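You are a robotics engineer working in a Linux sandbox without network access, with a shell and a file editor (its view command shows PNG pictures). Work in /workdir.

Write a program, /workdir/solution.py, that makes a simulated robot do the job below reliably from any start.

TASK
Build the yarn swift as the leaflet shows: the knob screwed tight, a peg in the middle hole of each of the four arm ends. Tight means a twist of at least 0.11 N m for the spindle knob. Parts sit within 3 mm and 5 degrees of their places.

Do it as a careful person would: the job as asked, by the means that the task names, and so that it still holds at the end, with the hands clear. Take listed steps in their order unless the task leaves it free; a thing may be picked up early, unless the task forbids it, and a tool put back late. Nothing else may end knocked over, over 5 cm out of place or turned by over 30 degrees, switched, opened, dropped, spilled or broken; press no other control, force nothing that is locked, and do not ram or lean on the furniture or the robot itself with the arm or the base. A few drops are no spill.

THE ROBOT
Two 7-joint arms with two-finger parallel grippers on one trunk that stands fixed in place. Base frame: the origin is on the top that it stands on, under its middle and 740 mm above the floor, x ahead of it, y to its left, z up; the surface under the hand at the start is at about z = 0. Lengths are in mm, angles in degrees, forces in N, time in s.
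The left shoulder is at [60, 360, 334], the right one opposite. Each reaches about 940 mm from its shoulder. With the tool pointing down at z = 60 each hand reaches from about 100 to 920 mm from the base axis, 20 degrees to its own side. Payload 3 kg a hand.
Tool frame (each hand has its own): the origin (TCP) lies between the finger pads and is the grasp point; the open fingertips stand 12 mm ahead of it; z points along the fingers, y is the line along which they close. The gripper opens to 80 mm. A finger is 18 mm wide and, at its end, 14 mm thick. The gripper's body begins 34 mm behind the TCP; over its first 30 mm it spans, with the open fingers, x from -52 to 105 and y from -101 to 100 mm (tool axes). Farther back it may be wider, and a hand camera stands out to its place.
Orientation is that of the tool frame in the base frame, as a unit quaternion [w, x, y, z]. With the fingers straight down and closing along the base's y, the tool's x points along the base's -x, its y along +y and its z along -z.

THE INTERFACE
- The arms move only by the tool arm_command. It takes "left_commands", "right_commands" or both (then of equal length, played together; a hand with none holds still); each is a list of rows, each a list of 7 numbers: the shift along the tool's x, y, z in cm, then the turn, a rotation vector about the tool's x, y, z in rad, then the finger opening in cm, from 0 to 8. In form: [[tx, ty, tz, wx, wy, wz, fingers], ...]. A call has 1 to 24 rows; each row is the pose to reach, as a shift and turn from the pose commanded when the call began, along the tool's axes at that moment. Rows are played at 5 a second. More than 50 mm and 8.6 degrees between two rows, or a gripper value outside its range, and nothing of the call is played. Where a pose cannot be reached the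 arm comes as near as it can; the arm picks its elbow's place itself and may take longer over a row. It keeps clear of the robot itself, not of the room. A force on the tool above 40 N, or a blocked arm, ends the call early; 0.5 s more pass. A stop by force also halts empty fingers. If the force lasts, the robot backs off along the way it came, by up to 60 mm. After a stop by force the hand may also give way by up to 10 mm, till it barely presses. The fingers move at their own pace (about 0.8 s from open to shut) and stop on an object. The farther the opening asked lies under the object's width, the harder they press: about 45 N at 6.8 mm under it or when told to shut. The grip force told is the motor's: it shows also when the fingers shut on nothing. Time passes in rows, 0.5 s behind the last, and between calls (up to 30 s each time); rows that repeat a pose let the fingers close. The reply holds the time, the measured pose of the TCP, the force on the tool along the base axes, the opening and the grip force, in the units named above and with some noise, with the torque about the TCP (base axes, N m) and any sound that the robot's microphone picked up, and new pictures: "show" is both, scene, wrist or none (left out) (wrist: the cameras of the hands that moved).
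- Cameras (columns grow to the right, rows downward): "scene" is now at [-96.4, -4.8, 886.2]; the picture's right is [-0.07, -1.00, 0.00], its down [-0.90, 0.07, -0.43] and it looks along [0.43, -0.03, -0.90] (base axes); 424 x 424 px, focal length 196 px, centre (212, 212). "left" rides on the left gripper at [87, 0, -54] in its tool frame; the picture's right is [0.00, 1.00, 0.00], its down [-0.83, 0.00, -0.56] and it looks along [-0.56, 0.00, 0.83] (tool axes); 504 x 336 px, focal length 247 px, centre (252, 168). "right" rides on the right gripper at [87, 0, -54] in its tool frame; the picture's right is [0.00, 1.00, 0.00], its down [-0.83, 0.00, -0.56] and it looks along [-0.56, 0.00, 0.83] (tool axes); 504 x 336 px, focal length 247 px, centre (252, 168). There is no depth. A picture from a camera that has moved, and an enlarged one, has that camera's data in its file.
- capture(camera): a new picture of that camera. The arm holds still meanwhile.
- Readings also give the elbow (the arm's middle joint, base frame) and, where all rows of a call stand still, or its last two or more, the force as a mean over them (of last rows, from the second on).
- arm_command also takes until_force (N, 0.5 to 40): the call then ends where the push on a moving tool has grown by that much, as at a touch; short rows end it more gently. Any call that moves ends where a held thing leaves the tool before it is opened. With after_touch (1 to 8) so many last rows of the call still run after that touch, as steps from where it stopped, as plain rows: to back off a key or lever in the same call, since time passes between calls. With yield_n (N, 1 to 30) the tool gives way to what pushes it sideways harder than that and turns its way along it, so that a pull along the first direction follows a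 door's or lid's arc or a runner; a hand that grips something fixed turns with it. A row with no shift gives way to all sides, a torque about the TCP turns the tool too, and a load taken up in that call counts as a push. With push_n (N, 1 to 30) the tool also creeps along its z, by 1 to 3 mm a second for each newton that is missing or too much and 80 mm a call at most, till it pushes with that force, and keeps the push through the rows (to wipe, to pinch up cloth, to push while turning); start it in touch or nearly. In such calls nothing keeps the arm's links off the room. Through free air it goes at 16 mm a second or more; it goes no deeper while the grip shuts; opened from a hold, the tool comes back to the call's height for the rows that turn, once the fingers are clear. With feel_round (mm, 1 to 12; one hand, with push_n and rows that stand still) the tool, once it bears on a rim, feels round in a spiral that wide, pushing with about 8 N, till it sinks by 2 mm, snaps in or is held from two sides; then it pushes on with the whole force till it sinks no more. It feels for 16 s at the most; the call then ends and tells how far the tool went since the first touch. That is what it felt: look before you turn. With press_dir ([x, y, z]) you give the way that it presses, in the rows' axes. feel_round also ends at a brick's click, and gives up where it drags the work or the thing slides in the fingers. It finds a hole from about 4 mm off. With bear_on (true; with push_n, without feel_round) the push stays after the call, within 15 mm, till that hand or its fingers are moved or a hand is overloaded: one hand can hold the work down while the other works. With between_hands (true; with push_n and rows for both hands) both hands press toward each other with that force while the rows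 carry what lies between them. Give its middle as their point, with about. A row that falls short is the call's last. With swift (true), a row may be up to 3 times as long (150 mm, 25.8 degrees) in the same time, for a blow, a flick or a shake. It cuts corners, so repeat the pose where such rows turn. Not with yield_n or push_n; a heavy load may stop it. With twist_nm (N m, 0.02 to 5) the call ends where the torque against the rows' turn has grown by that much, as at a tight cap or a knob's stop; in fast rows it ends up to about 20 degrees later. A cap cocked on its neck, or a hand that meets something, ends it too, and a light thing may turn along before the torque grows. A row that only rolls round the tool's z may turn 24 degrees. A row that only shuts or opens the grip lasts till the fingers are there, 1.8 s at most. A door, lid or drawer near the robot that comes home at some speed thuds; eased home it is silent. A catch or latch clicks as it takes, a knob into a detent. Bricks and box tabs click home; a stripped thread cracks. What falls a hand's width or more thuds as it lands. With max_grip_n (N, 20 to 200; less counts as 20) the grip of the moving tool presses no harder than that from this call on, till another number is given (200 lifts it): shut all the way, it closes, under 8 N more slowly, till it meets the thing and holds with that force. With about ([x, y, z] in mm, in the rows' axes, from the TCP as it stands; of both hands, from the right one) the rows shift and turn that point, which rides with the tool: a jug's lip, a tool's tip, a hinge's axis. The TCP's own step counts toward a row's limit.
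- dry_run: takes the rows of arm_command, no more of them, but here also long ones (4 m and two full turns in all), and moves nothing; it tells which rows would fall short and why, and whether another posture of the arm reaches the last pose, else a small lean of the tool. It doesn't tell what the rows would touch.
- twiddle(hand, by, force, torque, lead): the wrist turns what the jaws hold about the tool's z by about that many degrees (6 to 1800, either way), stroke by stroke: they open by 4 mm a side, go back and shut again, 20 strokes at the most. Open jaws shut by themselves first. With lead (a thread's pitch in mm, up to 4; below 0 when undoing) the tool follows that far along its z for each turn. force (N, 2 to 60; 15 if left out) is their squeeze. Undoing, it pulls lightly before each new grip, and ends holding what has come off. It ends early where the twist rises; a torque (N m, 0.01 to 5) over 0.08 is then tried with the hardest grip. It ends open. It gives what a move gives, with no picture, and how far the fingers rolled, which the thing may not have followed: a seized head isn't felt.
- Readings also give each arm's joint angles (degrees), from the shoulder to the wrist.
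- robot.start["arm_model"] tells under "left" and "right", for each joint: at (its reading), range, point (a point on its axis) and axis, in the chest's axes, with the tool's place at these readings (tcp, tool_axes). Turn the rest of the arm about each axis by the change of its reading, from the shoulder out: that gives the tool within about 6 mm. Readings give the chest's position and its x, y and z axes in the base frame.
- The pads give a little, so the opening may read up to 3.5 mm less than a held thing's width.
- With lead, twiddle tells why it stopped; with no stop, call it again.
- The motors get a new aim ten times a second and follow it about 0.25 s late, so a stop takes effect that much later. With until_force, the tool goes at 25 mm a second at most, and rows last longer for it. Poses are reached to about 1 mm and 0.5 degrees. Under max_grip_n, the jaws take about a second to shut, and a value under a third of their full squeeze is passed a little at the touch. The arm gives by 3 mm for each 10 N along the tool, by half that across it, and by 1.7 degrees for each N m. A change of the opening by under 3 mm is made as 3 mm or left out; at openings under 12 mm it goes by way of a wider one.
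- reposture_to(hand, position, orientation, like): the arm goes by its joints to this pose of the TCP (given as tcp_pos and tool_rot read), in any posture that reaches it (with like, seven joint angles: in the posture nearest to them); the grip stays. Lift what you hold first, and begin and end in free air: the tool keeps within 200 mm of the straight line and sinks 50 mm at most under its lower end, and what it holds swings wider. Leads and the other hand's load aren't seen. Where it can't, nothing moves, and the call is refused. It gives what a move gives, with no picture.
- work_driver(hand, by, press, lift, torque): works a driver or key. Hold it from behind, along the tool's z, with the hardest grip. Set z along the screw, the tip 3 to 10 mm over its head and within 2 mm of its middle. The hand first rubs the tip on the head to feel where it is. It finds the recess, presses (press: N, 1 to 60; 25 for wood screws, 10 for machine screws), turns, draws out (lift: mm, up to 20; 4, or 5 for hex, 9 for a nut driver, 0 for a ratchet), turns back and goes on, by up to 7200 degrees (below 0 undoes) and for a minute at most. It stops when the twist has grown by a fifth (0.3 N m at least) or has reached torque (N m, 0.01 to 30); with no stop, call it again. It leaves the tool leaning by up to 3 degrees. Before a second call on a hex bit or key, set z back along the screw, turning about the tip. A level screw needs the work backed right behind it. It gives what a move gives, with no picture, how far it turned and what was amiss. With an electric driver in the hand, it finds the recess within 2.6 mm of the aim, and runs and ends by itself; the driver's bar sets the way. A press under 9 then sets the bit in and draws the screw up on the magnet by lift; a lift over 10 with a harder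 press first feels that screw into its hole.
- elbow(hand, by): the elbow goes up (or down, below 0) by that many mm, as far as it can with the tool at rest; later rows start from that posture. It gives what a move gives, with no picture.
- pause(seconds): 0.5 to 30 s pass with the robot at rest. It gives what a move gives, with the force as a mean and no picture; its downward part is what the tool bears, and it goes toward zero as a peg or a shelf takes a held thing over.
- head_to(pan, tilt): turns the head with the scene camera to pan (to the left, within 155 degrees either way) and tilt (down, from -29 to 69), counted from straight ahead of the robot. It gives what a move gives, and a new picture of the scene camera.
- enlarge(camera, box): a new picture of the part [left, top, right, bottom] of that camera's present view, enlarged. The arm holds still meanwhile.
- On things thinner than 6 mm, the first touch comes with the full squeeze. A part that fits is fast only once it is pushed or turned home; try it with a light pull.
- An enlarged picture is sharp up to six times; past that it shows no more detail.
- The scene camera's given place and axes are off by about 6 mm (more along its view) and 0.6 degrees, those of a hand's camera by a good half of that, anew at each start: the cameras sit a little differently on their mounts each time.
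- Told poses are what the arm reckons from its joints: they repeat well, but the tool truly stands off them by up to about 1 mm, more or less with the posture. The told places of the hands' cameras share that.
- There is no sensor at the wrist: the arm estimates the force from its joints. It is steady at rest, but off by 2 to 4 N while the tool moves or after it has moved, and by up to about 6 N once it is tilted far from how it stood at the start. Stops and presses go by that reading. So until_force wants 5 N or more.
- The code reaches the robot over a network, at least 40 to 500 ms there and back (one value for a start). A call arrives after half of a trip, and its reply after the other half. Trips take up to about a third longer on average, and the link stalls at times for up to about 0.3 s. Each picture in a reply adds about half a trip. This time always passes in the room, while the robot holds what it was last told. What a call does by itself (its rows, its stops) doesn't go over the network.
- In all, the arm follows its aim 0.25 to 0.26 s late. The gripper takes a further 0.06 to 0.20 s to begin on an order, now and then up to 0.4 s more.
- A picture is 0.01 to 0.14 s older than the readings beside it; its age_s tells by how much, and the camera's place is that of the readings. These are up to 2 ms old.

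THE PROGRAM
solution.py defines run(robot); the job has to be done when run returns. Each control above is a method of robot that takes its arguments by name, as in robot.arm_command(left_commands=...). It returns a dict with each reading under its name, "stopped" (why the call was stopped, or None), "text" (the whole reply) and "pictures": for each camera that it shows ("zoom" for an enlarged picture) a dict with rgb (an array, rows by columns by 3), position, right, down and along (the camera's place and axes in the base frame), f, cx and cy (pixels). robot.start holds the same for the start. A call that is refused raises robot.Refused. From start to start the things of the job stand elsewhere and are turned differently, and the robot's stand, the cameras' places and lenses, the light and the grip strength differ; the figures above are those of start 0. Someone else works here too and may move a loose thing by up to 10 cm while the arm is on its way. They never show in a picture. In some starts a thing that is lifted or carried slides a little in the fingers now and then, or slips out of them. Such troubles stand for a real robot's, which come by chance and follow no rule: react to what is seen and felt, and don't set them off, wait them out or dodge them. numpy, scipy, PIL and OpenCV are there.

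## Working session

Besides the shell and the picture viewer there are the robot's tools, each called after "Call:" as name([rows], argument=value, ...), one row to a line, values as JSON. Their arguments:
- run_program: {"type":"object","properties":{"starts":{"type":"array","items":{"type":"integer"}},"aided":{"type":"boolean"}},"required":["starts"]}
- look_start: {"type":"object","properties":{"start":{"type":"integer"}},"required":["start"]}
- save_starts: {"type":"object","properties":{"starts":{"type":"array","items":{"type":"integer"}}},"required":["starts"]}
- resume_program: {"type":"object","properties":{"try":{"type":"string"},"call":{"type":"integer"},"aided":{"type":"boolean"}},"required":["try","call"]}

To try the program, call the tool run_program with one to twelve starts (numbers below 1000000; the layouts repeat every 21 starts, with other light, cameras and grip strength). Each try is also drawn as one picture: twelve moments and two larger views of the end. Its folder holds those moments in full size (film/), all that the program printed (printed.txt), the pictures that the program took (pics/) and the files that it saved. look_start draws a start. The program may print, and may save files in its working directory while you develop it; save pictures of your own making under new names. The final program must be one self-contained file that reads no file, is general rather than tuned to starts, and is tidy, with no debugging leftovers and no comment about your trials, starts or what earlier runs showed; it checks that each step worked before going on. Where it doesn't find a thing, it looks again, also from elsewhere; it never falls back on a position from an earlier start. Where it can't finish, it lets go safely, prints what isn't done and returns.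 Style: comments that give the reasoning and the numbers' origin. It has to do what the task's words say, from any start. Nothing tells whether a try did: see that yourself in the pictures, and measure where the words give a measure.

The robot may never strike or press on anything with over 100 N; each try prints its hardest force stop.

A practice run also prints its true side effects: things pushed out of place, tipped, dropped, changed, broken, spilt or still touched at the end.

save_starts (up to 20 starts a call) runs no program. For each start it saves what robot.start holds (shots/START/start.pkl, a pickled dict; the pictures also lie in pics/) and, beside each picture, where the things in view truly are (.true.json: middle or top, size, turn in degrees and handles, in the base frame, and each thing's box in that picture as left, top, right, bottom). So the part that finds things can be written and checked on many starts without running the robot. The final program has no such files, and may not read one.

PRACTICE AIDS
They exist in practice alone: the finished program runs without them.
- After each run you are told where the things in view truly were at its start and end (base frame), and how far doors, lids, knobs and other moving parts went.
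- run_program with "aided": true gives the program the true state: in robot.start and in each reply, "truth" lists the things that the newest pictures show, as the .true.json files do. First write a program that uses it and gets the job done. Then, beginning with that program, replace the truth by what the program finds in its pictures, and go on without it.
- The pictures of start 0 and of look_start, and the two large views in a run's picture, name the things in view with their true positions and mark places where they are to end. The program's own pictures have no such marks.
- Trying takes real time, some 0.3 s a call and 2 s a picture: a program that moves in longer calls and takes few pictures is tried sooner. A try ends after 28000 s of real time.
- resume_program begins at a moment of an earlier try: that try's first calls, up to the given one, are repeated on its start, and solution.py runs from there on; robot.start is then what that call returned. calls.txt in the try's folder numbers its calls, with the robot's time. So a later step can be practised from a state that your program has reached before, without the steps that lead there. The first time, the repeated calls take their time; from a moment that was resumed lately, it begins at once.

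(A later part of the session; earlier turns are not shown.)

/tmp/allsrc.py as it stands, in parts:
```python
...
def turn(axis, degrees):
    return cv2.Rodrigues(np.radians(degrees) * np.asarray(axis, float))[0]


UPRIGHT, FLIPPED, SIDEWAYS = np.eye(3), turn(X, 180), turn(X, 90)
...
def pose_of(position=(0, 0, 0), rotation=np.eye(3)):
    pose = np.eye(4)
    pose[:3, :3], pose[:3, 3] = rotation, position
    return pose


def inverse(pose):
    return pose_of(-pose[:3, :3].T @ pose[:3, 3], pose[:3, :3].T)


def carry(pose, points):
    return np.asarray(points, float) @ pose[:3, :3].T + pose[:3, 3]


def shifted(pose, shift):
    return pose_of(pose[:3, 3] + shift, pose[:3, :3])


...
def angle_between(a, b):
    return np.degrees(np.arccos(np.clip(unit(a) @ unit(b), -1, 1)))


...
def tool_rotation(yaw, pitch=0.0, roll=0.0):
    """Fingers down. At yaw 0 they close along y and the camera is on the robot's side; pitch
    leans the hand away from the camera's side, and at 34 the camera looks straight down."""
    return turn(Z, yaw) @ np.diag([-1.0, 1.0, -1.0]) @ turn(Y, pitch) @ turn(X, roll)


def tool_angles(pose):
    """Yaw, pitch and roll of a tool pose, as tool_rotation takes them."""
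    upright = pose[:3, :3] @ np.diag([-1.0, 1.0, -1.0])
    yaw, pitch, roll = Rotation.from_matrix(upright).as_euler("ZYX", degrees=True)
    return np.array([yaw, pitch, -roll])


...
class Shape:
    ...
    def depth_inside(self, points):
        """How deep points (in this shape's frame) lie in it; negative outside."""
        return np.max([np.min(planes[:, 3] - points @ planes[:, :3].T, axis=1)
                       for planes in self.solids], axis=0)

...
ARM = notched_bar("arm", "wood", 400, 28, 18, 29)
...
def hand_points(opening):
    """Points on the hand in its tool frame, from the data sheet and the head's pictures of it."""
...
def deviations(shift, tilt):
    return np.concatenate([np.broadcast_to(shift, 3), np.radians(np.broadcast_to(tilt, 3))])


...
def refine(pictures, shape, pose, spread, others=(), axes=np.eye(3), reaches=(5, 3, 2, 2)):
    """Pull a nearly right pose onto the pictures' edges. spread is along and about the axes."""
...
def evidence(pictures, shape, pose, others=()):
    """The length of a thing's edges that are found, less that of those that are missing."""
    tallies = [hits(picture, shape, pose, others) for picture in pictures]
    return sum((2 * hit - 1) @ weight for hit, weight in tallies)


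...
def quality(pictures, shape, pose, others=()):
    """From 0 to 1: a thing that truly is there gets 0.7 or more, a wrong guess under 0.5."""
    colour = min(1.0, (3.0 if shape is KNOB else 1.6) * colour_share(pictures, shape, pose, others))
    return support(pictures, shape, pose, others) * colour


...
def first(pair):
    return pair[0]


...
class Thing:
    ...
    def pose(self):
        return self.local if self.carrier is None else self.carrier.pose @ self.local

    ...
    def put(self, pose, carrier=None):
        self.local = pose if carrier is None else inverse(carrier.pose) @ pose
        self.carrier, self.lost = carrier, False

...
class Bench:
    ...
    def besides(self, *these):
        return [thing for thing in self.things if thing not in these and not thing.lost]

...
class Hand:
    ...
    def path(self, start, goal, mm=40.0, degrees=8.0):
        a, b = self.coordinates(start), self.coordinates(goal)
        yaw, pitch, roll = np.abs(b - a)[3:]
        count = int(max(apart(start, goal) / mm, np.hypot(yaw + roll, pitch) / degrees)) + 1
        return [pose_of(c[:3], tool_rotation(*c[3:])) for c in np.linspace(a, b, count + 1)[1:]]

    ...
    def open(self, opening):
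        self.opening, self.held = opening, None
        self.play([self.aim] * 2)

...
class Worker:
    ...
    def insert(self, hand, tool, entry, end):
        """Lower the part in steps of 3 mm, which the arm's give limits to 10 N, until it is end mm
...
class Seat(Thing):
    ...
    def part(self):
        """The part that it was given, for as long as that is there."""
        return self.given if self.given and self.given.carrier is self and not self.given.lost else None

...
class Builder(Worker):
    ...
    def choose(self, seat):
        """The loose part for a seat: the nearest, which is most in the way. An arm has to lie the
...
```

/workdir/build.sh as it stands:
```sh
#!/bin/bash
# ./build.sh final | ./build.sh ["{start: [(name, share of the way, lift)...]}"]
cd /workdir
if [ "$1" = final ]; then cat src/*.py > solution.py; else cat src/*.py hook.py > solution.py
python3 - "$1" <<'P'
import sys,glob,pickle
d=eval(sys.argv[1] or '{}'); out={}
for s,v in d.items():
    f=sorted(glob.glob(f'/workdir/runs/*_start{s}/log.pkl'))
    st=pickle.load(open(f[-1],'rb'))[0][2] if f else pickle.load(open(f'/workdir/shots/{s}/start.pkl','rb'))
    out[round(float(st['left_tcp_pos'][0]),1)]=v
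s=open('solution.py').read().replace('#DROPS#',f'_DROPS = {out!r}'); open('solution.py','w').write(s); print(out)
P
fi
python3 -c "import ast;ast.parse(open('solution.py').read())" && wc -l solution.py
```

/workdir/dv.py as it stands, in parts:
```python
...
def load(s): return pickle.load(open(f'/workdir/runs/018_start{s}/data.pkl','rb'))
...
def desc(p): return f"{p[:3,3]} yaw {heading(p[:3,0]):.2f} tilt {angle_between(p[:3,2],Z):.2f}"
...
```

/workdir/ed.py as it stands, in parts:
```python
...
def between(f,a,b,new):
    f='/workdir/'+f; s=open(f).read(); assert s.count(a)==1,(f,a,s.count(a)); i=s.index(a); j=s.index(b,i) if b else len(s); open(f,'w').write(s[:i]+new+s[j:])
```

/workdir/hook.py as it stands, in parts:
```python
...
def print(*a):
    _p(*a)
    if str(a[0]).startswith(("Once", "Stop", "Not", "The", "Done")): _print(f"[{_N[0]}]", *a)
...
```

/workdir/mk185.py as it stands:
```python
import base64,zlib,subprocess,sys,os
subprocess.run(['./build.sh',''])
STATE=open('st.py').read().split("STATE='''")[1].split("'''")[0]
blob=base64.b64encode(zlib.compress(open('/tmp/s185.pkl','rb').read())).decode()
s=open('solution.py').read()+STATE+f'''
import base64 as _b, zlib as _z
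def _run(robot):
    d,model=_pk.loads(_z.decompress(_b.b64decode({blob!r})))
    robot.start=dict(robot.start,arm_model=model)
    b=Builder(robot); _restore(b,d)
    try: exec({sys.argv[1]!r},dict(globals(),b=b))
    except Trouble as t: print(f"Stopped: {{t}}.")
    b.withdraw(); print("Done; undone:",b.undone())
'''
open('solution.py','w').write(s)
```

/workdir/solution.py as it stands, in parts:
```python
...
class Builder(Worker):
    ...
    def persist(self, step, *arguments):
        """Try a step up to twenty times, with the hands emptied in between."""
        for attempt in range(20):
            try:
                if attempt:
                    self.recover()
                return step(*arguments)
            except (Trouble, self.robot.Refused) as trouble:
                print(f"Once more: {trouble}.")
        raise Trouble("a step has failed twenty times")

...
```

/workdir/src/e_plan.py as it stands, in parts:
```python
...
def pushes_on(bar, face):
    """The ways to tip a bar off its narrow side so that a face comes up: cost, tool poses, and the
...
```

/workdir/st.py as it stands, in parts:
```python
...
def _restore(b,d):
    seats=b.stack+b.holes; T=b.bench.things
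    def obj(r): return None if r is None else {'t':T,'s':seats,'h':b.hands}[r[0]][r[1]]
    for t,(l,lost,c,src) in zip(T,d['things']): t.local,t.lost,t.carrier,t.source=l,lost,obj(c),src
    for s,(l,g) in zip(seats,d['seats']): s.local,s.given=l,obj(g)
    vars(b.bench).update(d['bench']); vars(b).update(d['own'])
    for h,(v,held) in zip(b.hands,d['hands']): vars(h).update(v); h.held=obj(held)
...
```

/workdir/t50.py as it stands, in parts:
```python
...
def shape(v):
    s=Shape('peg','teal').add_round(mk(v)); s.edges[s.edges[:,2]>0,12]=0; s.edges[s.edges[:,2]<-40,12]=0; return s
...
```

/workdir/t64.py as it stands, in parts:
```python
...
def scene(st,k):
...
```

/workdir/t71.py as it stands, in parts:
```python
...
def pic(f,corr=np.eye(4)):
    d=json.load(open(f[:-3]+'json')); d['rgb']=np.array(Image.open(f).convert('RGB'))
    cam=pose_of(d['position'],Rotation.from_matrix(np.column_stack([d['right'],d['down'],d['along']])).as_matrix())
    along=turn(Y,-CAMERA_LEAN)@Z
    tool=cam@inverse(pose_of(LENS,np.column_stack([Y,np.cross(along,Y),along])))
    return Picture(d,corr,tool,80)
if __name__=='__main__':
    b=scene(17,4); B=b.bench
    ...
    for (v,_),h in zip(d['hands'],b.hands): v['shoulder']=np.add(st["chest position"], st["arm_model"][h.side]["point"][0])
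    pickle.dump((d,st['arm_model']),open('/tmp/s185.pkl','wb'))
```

View /tmp/p185.png

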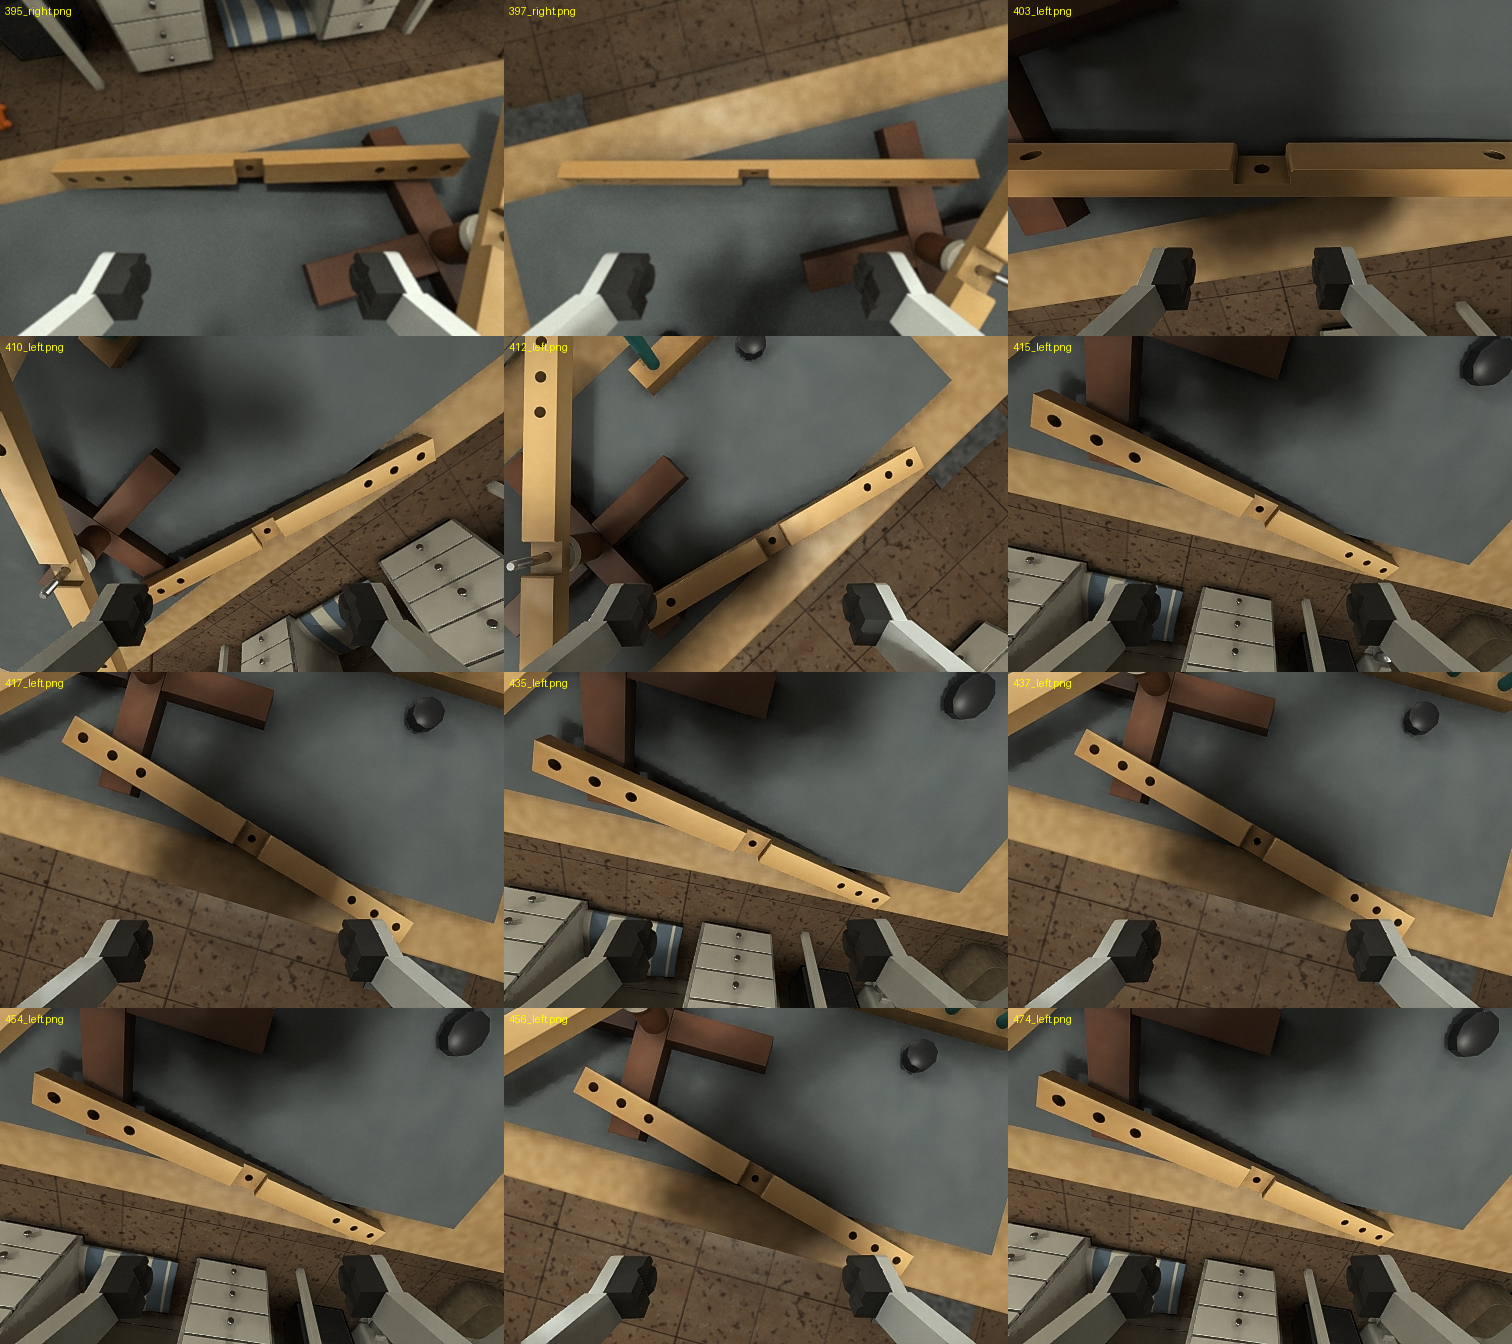

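```bash
cd /workdir && python3 - <<'E'
import pickle,numpy as np
L=pickle.load(open('runs/051_start185/log.pkl','rb'))
for i in range(19,31):
    n,k,r=L[i]; print(i,n,{a:(len(b) if isinstance(b,list) else b) for a,b in k.items()},r.get('left_tcp_pos'),r.get('left_tool_rot'),r.get('left_contact_force'),r.get('stopped'),[l for l in r['text'].split('\n') if 'ound' in l or 'hear' in l])
E
python3 - <<'E'
import sys; sys.path.insert(0,'/workdir')
from ed import *
between('src/e_plan.py','def pushes_on','def alike','''def pushes_on(bar, face):
    """The ways to tip a bar off its narrow side so that a face comes up: cost, tool poses, and the
    bar's pose afterwards. The open fingers push that face 6 mm under its top and rise with it, so
    that it turns about its far lower edge and does not slide. It goes by itself once it leans by
    33 degrees; they follow it to 55."""
    _, tall, thick = bar.shape.skin[:, :3].max(axis=0)
    top = bar.pose[:3, 1] * np.sign(bar.pose[2, 1])
    edge = pose_of(bar.position - thick * face - tall * top, np.column_stack([np.cross(top, face), -face, top]))
    to_flat = angle_between(face, Z)
    tipped = edge @ pose_of(rotation=turn(X, -to_flat)) @ inverse(edge) @ bar.pose
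    # If it leans toward the fingers, that edge is in the air and comes down first.
    sunk = 2 * thick * max(0, -face[2])
    for along, yaw, lean in itertools.product((0, 60, -60), (90, -90), (0, 25)):
        touch, tilt = np.array([along, -2 * thick, 2 * tall - 6]), turn(X, lean + 90 - to_flat)
        way = [touch - 8 * Y] + [turn(X, -angle) @ touch for angle in np.linspace(0, to_flat - 35, 14)]
        corner = tilt @ (9 * Y - 12 * Z)      # of the fingertip, from the TCP
        tools = [shifted(edge @ pose_of(point - corner, tilt @ tool_rotation(yaw)), -sunk * Z) for point in way]
        yield abs(along) / 6, tools, shifted(tipped, -sunk * Z)


''')
E
cd /workdir; cat > t72.py <<'E'
from t64 import *
b=scene(17,4); seat=b.stack[4]; part=b.choose(seat)
for roll in (72,90,105):
    R=turn(Z,-103.7)@turn(Y,-4)@turn(X,roll); part.put(pose_of((631,134,37),R)); print(desc(part.pose),R[:,2])
    for c,tools,tp in list(pushes_on(part,-R[:,2]))[:4]:
        print(c,tool_angles(tools[0]),tools[0][:3,3],tools[1][:3,3],tools[-1][:3,3],desc(tp), ARM.depth_inside(carry(inverse(part.pose)@tools[0],hand_points(50))).max())
E
python3 t72.py
```

```text
19 arm_command {'right_commands': 16} [421.4, 619.9, 330.4] [0.001, 0.001, 1.0, -0.003] [0.8, 0.7, 1.0] None []
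20 arm_command {'right_commands': 6} [421.3, 620.0, 330.4] [0.001, 0.001, 1.0, -0.003] [1.3, 0.8, 1.3] None []
21 arm_command {'left_commands': 14} [660.1, 125.9, 327.0] [-0.164, 0.124, 0.978, -0.017] [0.1, 1.9, -0.4] None []
22 arm_command {'left_commands': 12} [660.7, 128.0, 93.3] [-0.16, 0.126, 0.979, -0.025] [1.1, 0.7, 0.1] None []
23 arm_command {'left_commands': 1, 'show': 'wrist'} [660.8, 127.9, 93.5] [-0.16, 0.126, 0.979, -0.025] [1.1, 0.7, 0.1] None []
24 arm_command {'left_commands': 1} [661.8, 126.7, 88.4] [-0.161, 0.125, 0.979, -0.021] [0.5, -1.2, 0.2] None []
25 arm_command {'left_commands': 1} [661.4, 127.5, 87.5] [-0.161, 0.125, 0.979, -0.021] [0.3, 1.2, 0.1] None []
26 arm_command {'left_commands': 2, 'until_force': 8} [661.0, 127.4, 47.4] [-0.161, 0.125, 0.979, -0.021] [0.6, 0.3, 0.7] None []
27 arm_command {'left_commands': 11, 'until_force': 10} [636.6, 134.8, 62.9] [-0.161, 0.125, 0.979, -0.021] [1.2, 1.0, -0.2] None []
28 arm_command {'left_commands': 8} [636.5, 134.9, 214.0] [-0.161, 0.125, 0.979, -0.021] [-0.2, 1.4, 0.9] None []
29 arm_command {'left_commands': 5} [573.2, 173.4, 214.5] [-0.042, 0.371, 0.927, 0.018] [0.8, 1.0, 2.3] None []
30 arm_command {'left_commands': 1, 'show': 'wrist'} [573.3, 173.5, 214.4] [-0.042, 0.371, 0.927, 0.017] [0.8, 1.0, 2.3] None []
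[631. 134.  37.] yaw -103.70 tilt 72.05 [-0.92  0.25  0.31]
0.0 [166.3   -0.05  -4.  ] [658.1  128.42  45.76] [650.75 130.39  48.23] [620.25 138.69  60.21] [604.86 140.26  29.93] yaw -103.70 tilt 176.00 -5.548915899100031
0.0 [164.43 -24.98  -4.41] [662.12 127.09  40.85] [654.77 129.06  43.31] [624.28 137.35  55.29] [604.86 140.26  29.93] yaw -103.70 tilt 176.00 -9.71048319995521
0.0 [-13.7    0.05   4.  ] [658.1  128.42  45.76] [650.75 130.39  48.23] [620.25 138.69  60.21] [604.86 140.26  29.93] yaw -103.70 tilt 176.00 -5.548915899100031
0.0 [-15.57  24.98   4.41] [662.12 127.09  40.85] [654.77 129.06  43.31] [624.28 137.35  55.29] [604.86 140.26  29.93] yaw -103.70 tilt 176.00 -9.710483199955213
[631. 134.  37.] yaw -103.70 tilt 90.00 [-0.97  0.24  0.  ]
0.0 [166.3   0.   -4. ] [656.59 129.2   56.95] [648.82 131.09  56.95] [623.94 137.54  62.3 ] [608.57 139.11  32.01] yaw -103.70 tilt 176.00 -8.0
0.0 [164.44 -24.93  -4.41] [660.62 127.86  52.04] [652.84 129.76  52.04] [627.97 136.21  57.39] [608.57 139.11  32.01] yaw -103.70 tilt 176.00 -7.999999999999986
0.0 [-13.7   0.    4. ] [656.59 129.2   56.95] [648.82 131.09  56.95] [623.94 137.54  62.3 ] [608.57 139.11  32.01] yaw -103.70 tilt 176.00 -8.0
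0.0 [-15.56  24.93   4.41] [660.62 127.86  52.04] [652.84 129.76  52.04] [627.97 136.21  57.39] [608.57 139.11  32.01] yaw -103.70 tilt 176.00 -7.999999999999986
[631. 134.  37.] yaw -103.70 tilt 104.96 [-0.94  0.21 -0.26]
0.0 [166.3    0.04  -4.  ] [654.08 130.11  61.07] [646.54 131.8   59.01] [627.7  136.49  60.45] [612.35 138.05  30.16] yaw -103.70 tilt 176.00 -7.999999999999858
0.0 [164.44 -24.9   -4.41] [658.11 128.77  56.16] [650.56 130.46  54.1 ] [631.73 135.16  55.54] [612.35 138.05  30.16] yaw -103.70 tilt 176.00 -7.999999999999847
0.0 [-13.7   -0.04   4.  ] [654.08 130.11  61.07] [646.54 131.8   59.01] [627.7  136.49  60.45] [612.35 138.05  30.16] yaw -103.70 tilt 176.00 -7.999999999999858
0.0 [-15.56  24.9    4.41] [658.11 128.77  56.16] [650.56 130.46  54.1 ] [631.73 135.16  55.54] [612.35 138.05  30.16] yaw -103.70 tilt 176.00 -7.999999999999847
```

```bash
cd /workdir && python3 mk185.py 'b.survey(); b.persist(b.view_swift, b.wheel.position); b.persist(b.stack_up, b.stack[4])' && sed -i 's/for attempt in range(20)/for attempt in range(7)/' solution.py
```

```text
{}
2463 solution.py
```

Call:
resume_program(try="049_start185", call=336)

```text
start 185: the program ran to its end; ended at 989 s after 243 calls; force stops 0; side effects: none; picture: runs/052_start185/film.png
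truly, at the start (base frame, mm): cross foot middle [410.0, -315.0, 22.0], turned 90.0 degrees; swift spacer middle [515.0, -230.0, 31.0], turned 90.0 degrees; swift arm middle [585.0, -207.0, 20.0], turned -93.0 degrees; nylon washer middle [515.0, -310.0, 15.0], turned 90.0 degrees; swift arm middle [620.0, 216.0, 20.0], turned 90.0 degrees; nylon washer middle [349.0, 348.0, 10.0], turned 129.0 degrees; yarn peg middle [415.0, 170.0, 66.0], turned 90.0 degrees; yarn peg middle [415.0, 228.0, 66.0], turned 90.0 degrees; yarn peg middle [415.0, 286.0, 66.0], turned 90.0 degrees; yarn peg middle [415.0, 344.0, 66.0], turned 90.0 degrees; spindle knob middle [470.0, 270.0, 22.0], turned -14.0 degrees; swift foot with spindle middle [515.0, -20.0, 67.0], turned 90.0 degrees; grey project board middle [515.0, -20.0, 16.0], turned 90.0 degrees; orange t-shirt middle [339.0, 569.0, 31.0], its own corners (two of the hem, then the upper outer ends) [[327.0, 601.0, 9.0], [320.0, 575.0, 1.0], [252.0, 511.0, 1.0], [438.0, 596.0, 2.0]], the middle of its top edge [355.0, 525.0, 2.0], 22% lying open; yarn swift leaflet middle [178.0, -27.0, 133.0], turned 93.0 degrees
truly, at the end (base frame, mm): cross foot middle [576.0, 2.0, 22.0], turned 175.0 degrees; swift arm middle [576.0, 2.0, 90.0], turned -50.0 degrees; nylon washer middle [576.0, 2.0, 77.0], turned 64.0 degrees; swift arm middle [609.0, 256.0, 33.0], turned 90.0 degrees; nylon washer middle [348.0, 348.0, 10.0], turned 129.0 degrees; yarn peg middle [415.0, 286.0, 66.0], turned 90.0 degrees; yarn peg middle [415.0, 344.0, 66.0], turned 90.0 degrees; orange t-shirt middle [339.0, 569.0, 31.0], its own corners (two of the hem, then the upper outer ends) [[327.0, 601.0, 9.0], [320.0, 575.0, 1.0], [252.0, 511.0, 1.0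], [438.0, 596.0, 2.0]], the middle of its top edge [355.0, 525.0, 2.0], 22% lying open
[10] Once more: the arm is not where it was.
[24] Once more: the arm could not be taken as it lay.
[29] Once more: the arm is not where it was.
[46] Once more: the arm could not be taken as it lay.
[111] Once more: the arm does not go on.
[219] Once more: the arm does not go on.
[239] Once more: the arm slipped out of the fingers.
[239] Stopped: a step has failed twenty times.
[243] Done; undone: ['the arm is not on the spindle', 'the washer is not on the spindle', 'the knob is not on the spindle', 'the knob is not tight', 'an arm end has no peg', 'an arm end has no peg', 'an arm end has no peg', 'an arm end has no peg']
calls 243 cpu 59
```

```bash
cd /workdir; cut -c1-190 runs/052_start185/trace.txt | tr -s ' '; ls runs/052_start185/pics/*.png | xargs -n1 basename | tr '\n' ' '; python3 -c "
from PIL import Image, ImageDraw
import glob,os
fs=sorted(glob.glob('runs/052_start185/pics/*.png'))[12:]
W=Image.new('RGB',(1512,252*((len(fs)+3)//4)))
for i,n in enumerate(fs):
    m=Image.open(n).convert('RGB').resize((378,252))
    ImageDraw.Draw(m).text((5,5),os.path.basename(n),fill=(255,255,0))
    W.paste(m,((i%4)*378,(i//4)*252))
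W.save('/tmp/p185.png')
"
```

```text
[4] survey lost: []
[6] swift [514.8 -22.3 22. ] yaw 90.0 tilt 0.0 q 0.85 wheel 45.3
[10] Once more: the arm is not where it was.
[14] examine arm [630.6 133.3 35.8] yaw -103.7 tilt 71.5 moved [-4.9 3.4 11. ] lost []
[19] confirm [ 2.7 -0.3 0. ]
[24] tip True [630.6 133.3 35.8] yaw -103.7 tilt 71.5 -> [604.3 139.5 28.7] yaw -103.7 tilt 175.2
[24] Once more: the arm could not be taken as it lay.
[29] Once more: the arm is not where it was.
[33] examine arm [602.1 143.3 38.2] yaw 76.2 tilt 89.0 moved [ 0.2 -1.1 13.2] lost []
[39] confirm [-1.5 -2.6 -0. ]
[46] tip True [602.1 143.3 38.2] yaw 76.2 tilt 89.0 -> [624.6 137.5 33.1] yaw 76.2 tilt 176.4
[46] Once more: the arm could not be taken as it lay.
[51] examine arm [631.3 137.9 31.8] yaw 74.5 tilt 176.3 moved [ 6.7 0.4 -1.3] lost []
[55] plan left cost 7.0 open 40 pick [ 616.8 85.6 44.1 -105.5 22.3 -0. ] place [ 476.1 -61.4 98.7 -134.7 26. -0. ]
[58] confirm [ 0.6 -0. 0. ]
[65] confirm [ 0. -0.1 0. ]
[66] grasped 27.8 [10.2, 43.9, 22.9, 101.6, -48.8, 54.2, -41.9]
[70] in hand [-1.9 0.3 3.2] [-0.2 -3.8 0.2] s 0.76
[70] swift [514.9 -22.7 22. ] yaw 90.2 tilt 0.0 q 0.94 wheel 45.1
[71] aim [-0.2 0.2 -0. ]
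[111] Once more: the arm does not go on.
[116] put down arm [609.6 259.4 20.1] yaw 90.1 tilt 179.9
[121] examine arm [610.1 259.1 20. ] yaw 90.4 tilt 180.0 moved [ 0.5 -0.3 -0.1] lost []
[123] plan left cost 5.4 open 40 pick [610.3 227.1 27.4 -89.6 10. -0. ] place [ 492.4 -45.5 97.4 -134.7 10. -0. ]
[126] confirm [-0.7 2.9 0. ]
[129] confirm [0. 2.2 0. ]
[130] grasped 27.9 [-4.4, 36.5, 18.1, 117.9, -37.7, 35.0, -46.3]
[134] in hand [ 1.3 -0.3 2.6] [-0.2 4.1 0.1] s 0.77
[134] swift [514.7 -22.8 22. ] yaw 90.6 tilt 0.0 q 0.85 wheel 45.1
[135] aim [-0.4 0.9 0. ]
[219] Once more: the arm does not go on.
[224] put down arm [610.8 259.6 28.3] yaw 89.8 tilt 180.0
[229] examine arm [610.8 255.3 33.4] yaw 90.1 tilt 175.4 moved [ 0.1 -4.3 5. ] lost []
[231] plan left cost 5.4 open 40 pick [610.9 201.2 46.7 -90.1 29.4 0.2] place [ 476.3 -62.2 99. -134.2 34. -0. ]
[234] confirm [-0.3 -0.7 -0. ]
[237] confirm [-0. -0.2 -0. ]
[238] grasped 27.8 [-0.5, 40.5, 25.1, 108.3, -52.1, 60.2, -31.5]
[239] Once more: the arm slipped out of the fingers.
[239] Stopped: a step has failed twenty times.
[243] Done; undone: ['the arm is not on the spindle', 'the washer is not on the spindle', 'the knob is not on the spindle', 'the knob is not tight', 'an arm end has no peg', 'an arm end has 
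379_scene.png 380_zoom.png 381_zoom.png 382_zoom.png 384_right.png 386_right.png 389_right.png 391_right.png 393_right.png 399_left.png 407_left.png 409_left.png 412_left.png 414_left.png 420_right.png 431_right.png 433_right.png 440_left.png 447_left.png 452_left.png 453_zoom.png 504_left.png 506_left.png 511_left.png 514_left.png 519_left.png 520_zoom.png 616_left.png 618_left.png 623_left.png 626_left.png 
```

View /tmp/p185.png

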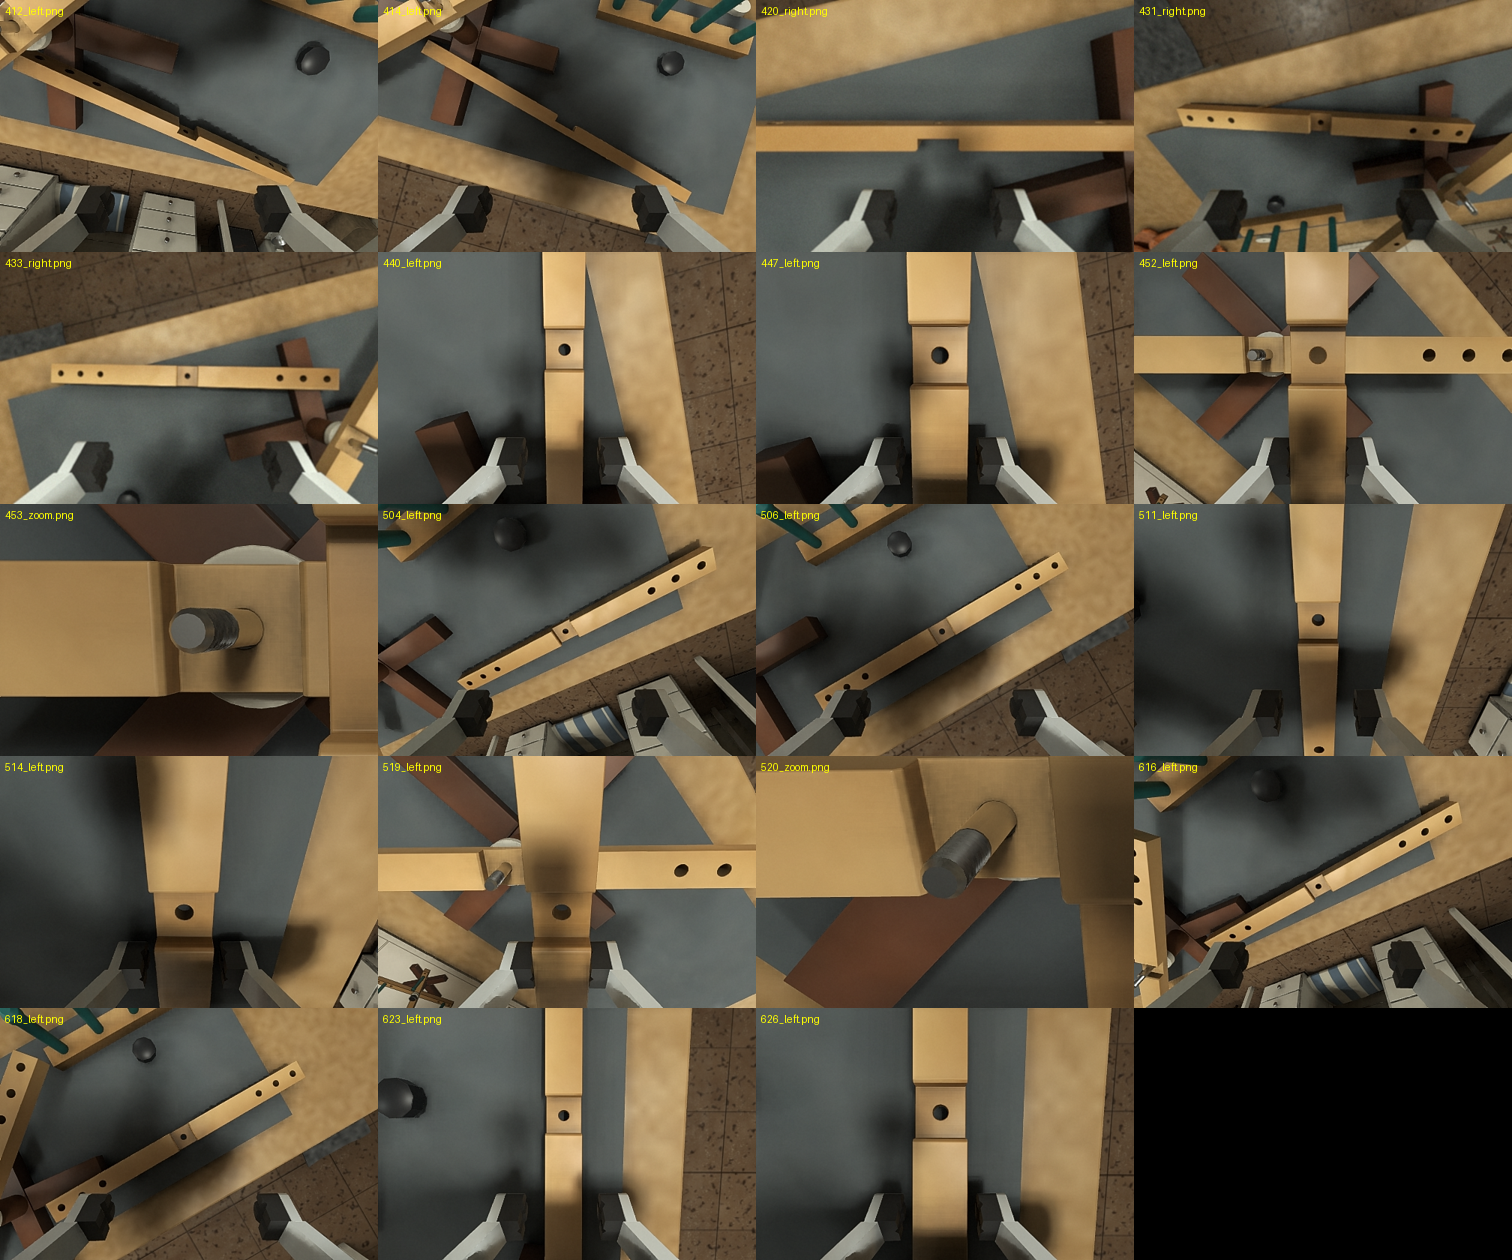

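```bash
cd /workdir && cp final_049.py solution.py; sed -n 94,270p src/b_vision.py; grep -n "^def evidence" -B32 -A30 src/b_vision.py
```

```text
    def box_around(self, points):
        """Left, top, right and bottom of the part of the frame that shows some points."""
        pixels = np.clip(self.project(points)[0], 0, self.open.shape[::-1])
        return [float(value) for value in (*pixels.min(axis=0), *pixels.max(axis=0))]

    def cells(self, pixels):
        """Row and column of pixels; those outside the frame land on its border."""
        rows, columns = self.open.shape
        return (np.clip(pixels[..., 1] + 0.5, 0, rows - 1).astype(int),
                np.clip(pixels[..., 0] + 0.5, 0, columns - 1).astype(int))

    def shows(self, points):
        """Which points are within the frame and not behind the fingers."""
        cells = self.cells(self.project(points)[0])
        shown = self.frame[cells] > 0
        doubtful = shown & (self.open[cells] == 0)
        shown[doubtful] = self.unhidden(points[doubtful], self.fingers)
        return shown

    def unhidden(self, points, others):
        """Which points lie behind none of the other things."""
        free = np.ones(len(points), bool)
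        for shape, pose in others:
            back = inverse(pose)
            free[free] = ~shape.hides(carry(back, points[free]), carry(back, self.eye), 0.6)
        return free

    def outline(self, shape, pose, others=()):
        """The edge samples of a thing that face the camera: their points, their outward normals
        in the picture, whether they border on the background, and how far to trust them."""
        eye = carry(inverse(pose), self.eye)
        rays = eye - shape.edges[:, :3]
        near = np.einsum("ij,ij->i", rays, shape.edges[:, 6:9]) > 0
        far = np.einsum("ij,ij->i", rays, shape.edges[:, 9:12]) > 0
        seen = (near != far) | (near & (shape.edges[:, 12] > 0))
        seen[seen] = ~shape.hides(shape.edges[seen, :3], eye, -0.35)
        seen[seen] = self.unhidden(carry(pose, shape.edges[seen, :3]), others)
        edges, border = shape.edges[seen], (near != far)[seen]
        points = carry(pose, edges[:, :3])
        pixels, depth = self.project(points)
        along = self.project(points + 0.1 * edges[:, 3:6] @ pose[:3, :3].T)[0] - pixels
        normals = unit(along[:, ::-1] * [1, -1])
        outward = (edges[:, 6:9] + edges[:, 9:12]) @ pose[:3, :3].T
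        flip = np.einsum("ij,ij->i", self.project(points + 0.1 * outward)[0] - pixels, normals) < 0
        normals[flip] *= -1
        extent = np.linalg.norm(along, axis=1) * depth / (0.1 * self.f)
        return points, normals, border, edges[:, 13] * extent, edges[:, 14] * extent

    def share(self, shape, pose, others=()):
        """How much of a thing's outline is in sight."""
        points, _, _, _, weight = self.outline(shape, pose, others)
        return weight @ self.shows(points) / max(self.outline(shape, pose)[4].sum(), 1e-9)

    def faces(self, shape, pose, others=(), count=60):
        """Some points on the faces that a thing turns to the camera."""
        eye = carry(inverse(pose), self.eye)
        facing = np.einsum("ij,ij->i", unit(eye - shape.skin[:, :3]), shape.skin[:, 3:]) > 0.45
        skin = shape.skin[facing]
        skin = skin[np.linspace(0, len(skin) - 1, min(count, len(skin))).astype(int)]
        points = carry(pose, 0.97 * skin[:, :3] - 1.0 * skin[:, 3:])
        return points[self.unhidden(carry(pose, skin[:, :3] + skin[:, 3:]), others)]

    def edges(self, shape, rotation):
        """The edges to fit a thing to. The shading on a fallen peg and its shadow are stronger
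        than its outline, so for it the picture's brightness is evened out."""
        even = shape is PEG and abs(rotation[2, 2]) < 0.9
        if ("edges", even) not in self.maps:
            hues = 128 * (self.rgb + 10) / (self.rgb.mean(axis=2, keepdims=True) + 10)
            self.maps["edges", even] = Edges(hues if even else self.rgb)
        return self.maps["edges", even]

    def likeness(self, colour, blur=0.0):
        """How much each pixel looks like a colour of the kit, from 0 to 1."""
        if "colours" not in self.maps:
            self.maps["colours"] = self.colours()
        if (colour, blur) not in self.maps:
            plain = self.maps["colours"][colour].astype(np.float32)
            self.maps[colour, blur] = cv2.GaussianBlur(plain, (0, 0), blur) if blur else plain
        return self.maps[colour, blur]

    def colours(self):
        """Ratios of the channels hardly change in shadow. Against the grey board, log(R/G) and
        log(G/B) are about 0.35 and 0.2 on the brown wood, 0.24 and 0.37 on the light wood (arms,
        rack and table), -0.6 and 0.1 on the pegs and near zero on the washers and the knob."""
        red, green, blue = np.moveaxis(np.log(cv2.GaussianBlur(self.rgb, (0, 0), 1.0) + 6), 2, 0)
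        redness, yellowness = red - green, green - blue
        greyish = (np.hypot(redness, yellowness) < 0.16) & (self.open > 0)
        if greyish.mean() > 0.1:       # take the camera's cast off
            redness = redness - np.median(redness[greyish])
            yellowness = yellowness - np.median(yellowness[greyish])
        plain = ramp(np.hypot(redness - 0.03, yellowness - 0.04), 0.21, 0.13)
        vivid = ramp(redness + yellowness, 0.85, 1.0)
        wood = ramp(yellowness, 0.12, 0.2) * ramp(yellowness - redness, -0.05, 0.0) * (1 - vivid)
        brown = ramp(redness, 0.08, 0.2) * ramp(redness - yellowness, 0.0, 0.05) * (1 - vivid)
        # Light and dark count against the surroundings, with the table put level with the board.
        level = np.clip((green - 0.38 * wood + 0.4 * brown) * 40, 0, 255).astype(np.uint8)
        small = cv2.resize(level, None, fx=50 / self.f, fy=50 / self.f, interpolation=cv2.INTER_AREA)
        light = green - cv2.resize(cv2.medianBlur(small, 15), level.shape[::-1]) / 40
        return {"wood": wood, "brown": brown, "teal": ramp(-redness, 0.15, 0.35),
                "white": plain * ramp(light, 0.15, 0.35), "black": plain * ramp(-light, 0.05, 0.3),
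                "plain": plain, "vivid": vivid}


def stitched(tiles):
    """One shot out of several enlargements of the same view."""
    f = min(tile["f"] for tile in tiles)
    corners = np.array([(np.array(corner) - (tile["cx"], tile["cy"])) * f / tile["f"]
                        for tile in tiles for corner in ((0, 0), tile["rgb"].shape[1::-1])])
    centre = -corners.min(axis=0)
    columns, rows = (corners.max(axis=0) + centre).astype(int)
    rgb = np.zeros((rows, columns, 3), np.uint8)
    for tile in tiles:
        scale = f / tile["f"]
        offset = centre - scale * np.array([tile["cx"], tile["cy"]]) + (scale - 1) / 2
        cv2.warpAffine(np.asarray(tile["rgb"], np.uint8), np.column_stack([scale * np.eye(2), offset]),
                       (int(columns), int(rows)), rgb, cv2.INTER_LINEAR, cv2.BORDER_TRANSPARENT)
    return dict(tiles[0], rgb=rgb, f=f, cx=centre[0], cy=centre[1])


# ---------------------------------------------------------------------------------------------
# Fitting a model to pictures
# ---------------------------------------------------------------------------------------------

def edge_equations(picture, shape, pose, others, reach):
    """Per edge sample: its point, how its pixel moves along the normal per mm of the point, how
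    far the picture's edge is off, and a weight."""
    points, normals, _, trust, _ = picture.outline(shape, pose, others)
    shown = picture.shows(points)
    points, normals, trust = points[shown], normals[shown], trust[shown]
    if not len(points):
        return points, points, np.zeros(0), np.zeros(0)
    pixels, depth = picture.project(points)
    offsets, clear = picture.edges(shape, pose).offsets(pixels, normals, reach)
    lean = np.einsum("ij,ij->i", normals, pixels - picture.centre)
    rates = np.column_stack([picture.f * normals, -lean]) / depth[:, None] @ picture.camera[:3, :3].T
    return points, rates, offsets, clear * trust


def solve(jacobian, offsets, clear, reach, spread, drift):
    """One robust least-squares step. spread is each unknown's prior deviation and drift how far it
    has already left its prior. Errors along an edge go together, so all samples count as about
    40 separate ones of half a pixel."""
    prior = 1 / np.maximum(spread, 1e-5) ** 2
    step = np.zeros(len(spread))
    for scale in (0.6, 0.4, 0.3, 0.3):
        misfit = (offsets - jacobian @ step) / (scale * reach)
        weights = clear / (1 + misfit ** 2) ** 2 * min(1, 40 / max(clear.sum(), 1)) / 0.25
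        weighted = jacobian.T * weights
        step = np.linalg.solve(weighted @ jacobian + np.diag(prior), weighted @ offsets - prior * drift)
    return step


def nudged(pose, step, axes=np.eye(3)):
    return pose_of(pose[:3, 3] + axes @ step[:3], cv2.Rodrigues(axes @ step[3:6])[0] @ pose[:3, :3])


def deviations(shift, tilt):
    return np.concatenate([np.broadcast_to(shift, 3), np.radians(np.broadcast_to(tilt, 3))])


SLIDING = deviations((3, 3, 0), (0, 0, 3))      # how far a thing may be off if its height is known
FOUND = 0.6                                     # the least quality that counts as a sighting


def refine(pictures, shape, pose, spread, others=(), axes=np.eye(3), reaches=(5, 3, 2, 2)):
    """Pull a nearly right pose onto the pictures' edges. spread is along and about the axes."""
    drift = np.zeros(6)
    for reach in reaches:
        parts = [edge_equations(picture, shape, pose, others, reach) for picture in pictures]
        points, rates, offsets, clear = (np.concatenate(column) for column in zip(*parts))
        jacobian = np.hstack([rates @ axes, np.cross(points - pose[:3, 3], rates) @ axes])
        step = solve(jacobian, offsets, clear, reach, spread, drift)
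        pose, drift = nudged(pose, step, axes), drift + step
    return pose


320-    pixels = picture.project(points + moves)[0]
321-    cells = picture.cells(pixels)
322-    doubled = np.column_stack([normals[:, 0] ** 2 - normals[:, 1] ** 2, 2 * normals.prod(axis=1)])
323-    edges = mean_of(np.einsum("nij,ij->ni", picture.edges(shape, pose).blurred(blur)[cells], doubled), cells)
324-    if not by_colour:
325-        return edges
326-    likeness = picture.likeness(shape.colour, blur / 2)
327-    cells = picture.cells(picture.project(picture.faces(shape, pose, others) + moves)[0])
328-    inside = mean_of(likeness[cells], cells)
329-    cells = picture.cells(pixels[:, border] + normals[border] * (3 * scale + blur + 1))
330-    outside = mean_of(likeness[cells], cells)
331-    return np.minimum(1, 1.4 * inside) * (0.7 * edges + 0.3 * np.maximum(inside - outside, 0))
332-
333-
334-def hits(picture, shape, pose, others=()):
335-    """For each visible edge sample, whether it lies on a clear edge (0 to 1), and its weight."""
336-    points, normals, _, _, weight = picture.outline(shape, pose, others)
337-    shown = picture.shows(points)
338-    if shown.sum() < 12:
339-        return np.zeros(0), np.zeros(0)
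340-    pixels, depth = picture.project(points[shown])
341-    offsets, clear = picture.edges(shape, pose).offsets(pixels, normals[shown], 3)
342-    return clear * np.exp(-(offsets / (1.2 + 0.25 * picture.f / depth)) ** 4), weight[shown]
343-
344-
345-def support(pictures, shape, pose, others=()):
346-    """The share of a thing's visible outline that lies on clear edges. The worst picture counts,
347-    so that a thing which moved between the pictures has little."""
348-    tallies = [hits(picture, shape, pose, others) for picture in pictures]
349-    return min((np.average(hit, weights=weight) for hit, weight in tallies if len(hit)), default=0.0)
350-
351-
352:def evidence(pictures, shape, pose, others=()):
353-    """The length of a thing's edges that are found, less that of those that are missing."""
354-    tallies = [hits(picture, shape, pose, others) for picture in pictures]
355-    return sum((2 * hit - 1) @ weight for hit, weight in tallies)
356-
357-
358-def likeliest(pictures, shape, poses, others=()):
359-    return max(poses, key=lambda pose: evidence(pictures, shape, pose, others))
360-
361-
362-def colour_share(pictures, shape, pose, others=()):
363-    """How much of a thing's visible faces has its colour."""
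364-    values = []
365-    for picture in pictures:
366-        cells = picture.cells(picture.project(picture.faces(shape, pose, others))[0])
367-        values.extend(picture.likeness(shape.colour)[cells][picture.open[cells] > 0])
368-    return np.mean(values) if values else 0.0
369-
370-
371-def quality(pictures, shape, pose, others=()):
372-    """From 0 to 1: a thing that truly is there gets 0.7 or more, a wrong guess under 0.5."""
373-    colour = min(1.0, (3.0 if shape is KNOB else 1.6) * colour_share(pictures, shape, pose, others))
374-    return support(pictures, shape, pose, others) * colour
375-
376-
377-def grid(*axes):
378-    return np.stack(np.meshgrid(*axes, indexing="ij"), -1).reshape(-1, len(axes))
379-
380-
381-def span(half, spacing):
382-    count = int(round(half / spacing))
```

```bash
cd /workdir && cat gr.py | head -50; cat > t73.py <<'E'
from t71 import *
d,_=pickle.load(open('/tmp/s185.pkl','rb'))
b=scene(17,4); _restore=__import__('t71')._restore; _restore(b,d); B=b.bench
B.base.put(shifted(B.base.pose,-2*Y))
C_={'right':b.hands[0].correction,'left':b.hands[1].correction}
def P(run,*ns): return [pic(f,C_[f.split('_')[-1][:-4]]) for n in ns for f in glob.glob(f'runs/{run}_start185/pics/{n}_*.png')]
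def bar(p,yaw,slope,roll): return pose_of(p,turn(Z,yaw)@turn(Y,slope)@turn(X,roll))
cases=[('049',(348,350),bar((631,134,37),-103.7,-4.5,72)),('051',(395,397),bar((631,134,37),-103.7,-4.5,72)),('052',(391,393),bar((631,134,37),-103.7,-4.5,72)),
('052',(412,414),bar((602.1,143.3,38.2),-103.8,-3.7,90)),('052',(431,433),bar((631.3,137.9,31.8),74.5,3.7,0)),('052',(504,506),bar((610.1,259.1,20),90.4,0,0)),
('052',(616,618),bar((610.8,255.3,33.4),90.1,4.6,0)),('051',(415,417),bar((652.2,127.2,30.7),75.6,5,0)),('049',(316,318),bar((620,216,20),90,0,180))]
o=B.besides()
if __name__=='__main__':
  for run,ns,pose in cases:
    ps=P(run,*ns)
    fits=[refine(ps,ARM,pose@pose_of(rotation=r),deviations((4,4,2),2),o) for r in (UPRIGHT,FLIPPED)]
    print(run,ns,[f'{evidence(ps,ARM,f,o):.0f} q{quality(ps,ARM,f,o):.2f} '+str([round(evidence([p],ARM,f,o)) for p in ps]) for f in fits])
E
python3 t73.py
```

```text
"""grab(run, calls, fn): replay with the run's own source and keep the arguments of the last fn call at each of the calls; cached states"""
from dv import *
import rp
from rp import Run
def replay(run,stop,patch=None):
    R=Run(run); ns={'_REPLAY':True}; full=open(R.d+'/solution.py').read(); src=full.split('# ---- development hook')[0]
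    if '_DROPS = {}' in full: src+=full[full.index('_DROPS = {}'):full.index('_run = run')]
    exec(compile(src,'/tmp/rsrc.py','exec'),ns); ns['print']=lambda *a:None
    class Rb:
        n=0; start=R.reply(0); Refused=RuntimeError
        def __getattr__(r,name):
            def call(**k):
                if patch: patch(Rb.n,ns,b)
                Rb.n+=1
                if Rb.n>stop: raise rp.Halt()
                assert R.log[Rb.n][0]==name
                return R.reply(Rb.n)
            return call
    b=ns['Builder'](Rb())
    try: b.build()
    except (rp.Halt,ns["Trouble"]): pass
    return R,ns,b
def snapshots(run):
    """state of the bench after every call, as plain data"""
    f=f'/workdir/runs/{run}/snap.pkl'
    if os.path.exists(f): return pickle.load(open(f,'rb'))
    S={}
    def patch(n,ns,b):
        S[n]=dict(things=[(t.pose,t.lost,t.carrier is not None) for t in b.bench.things],board=b.bench.board,clutter=b.bench.clutter,
                  corr={h.side:h.correction for h in b.hands},held={h.side:b.bench.things.index(h.held) for h in b.hands if h.held})
    replay(run,len(Run(run).log)-1,patch); pickle.dump(S,open(f,'wb')); return S
def bench_at(S,n):
    b=Bench(); s=S[n]; b.board=pose_of((515,min((-70,-20,30),key=lambda y:abs(y-s['things'][1][0][1,3])),5.5),turn(Z,90)); b.clutter=s['clutter']
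    for t,(p,l,c) in zip(b.things,s['things']): t.put(p); t.lost=l
    return b
def pic_at(R,S,n):
    r=R.reply(n); c=list(r['pictures'])[0]; m=n
    while R.log[m][0]!='arm_command': m-=1
    rr=R.log[m][2]; h=list(rr['pictures'])[0]; q=rr[h+'_tool_rot']
    return Picture(r['pictures'][c],S[n]['corr'][h],pose_of(rr[h+'_tcp_pos'],Rotation.from_quat([q[1],q[2],q[3],q[0]]).as_matrix()),rr[h+'_grip_width'])
def crop(p,items,point,half=125,sc=2,others=(),label=''):
    im=draw(p,items,sc,others); u=(p.project(point)[0]*sc).astype(int); H=half*sc//2*1
    im=cv2.copyMakeBorder(im,2*H,2*H,2*H,2*H,cv2.BORDER_CONSTANT); u=np.clip(u,0,[im.shape[1]-4*H,im.shape[0]-4*H])
    im=im[u[1]+H:u[1]+3*H,u[0]+H:u[0]+3*H].copy(); cv2.putText(im,str(label),(3,14),0,.5,(255,255,0)); return im
if __name__=='__main__':
    for r in sys.argv[1:]: snapshots(r)
049 (348, 350) ['1141 q0.91 [623, 518]', '914 q0.83 [529, 386]']
051 (395, 397) ['1102 q0.79 [697, 405]', '909 q0.75 [578, 331]']
052 (391, 393) ['509 q0.66 [209, 300]', '409 q0.60 [133, 276]']
052 (412, 414) ['874 q0.95 [590, 284]', '729 q0.90 [499, 230]']
052 (431, 433) ['1330 q0.94 [735, 595]', '1104 q0.90 [563, 541]']
052 (504, 506) ['1150 q0.93 [604, 546]', '922 q0.89 [485, 436]']
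052 (616, 618) ['1104 q0.94 [605, 499]', '929 q0.91 [481, 448]']
051 (415, 417) ['1350 q0.96 [680, 671]', '1157 q0.92 [542, 615]']
049 (316, 318) ['1012 q0.94 [548, 464]', '840 q0.78 [401, 439]']
```

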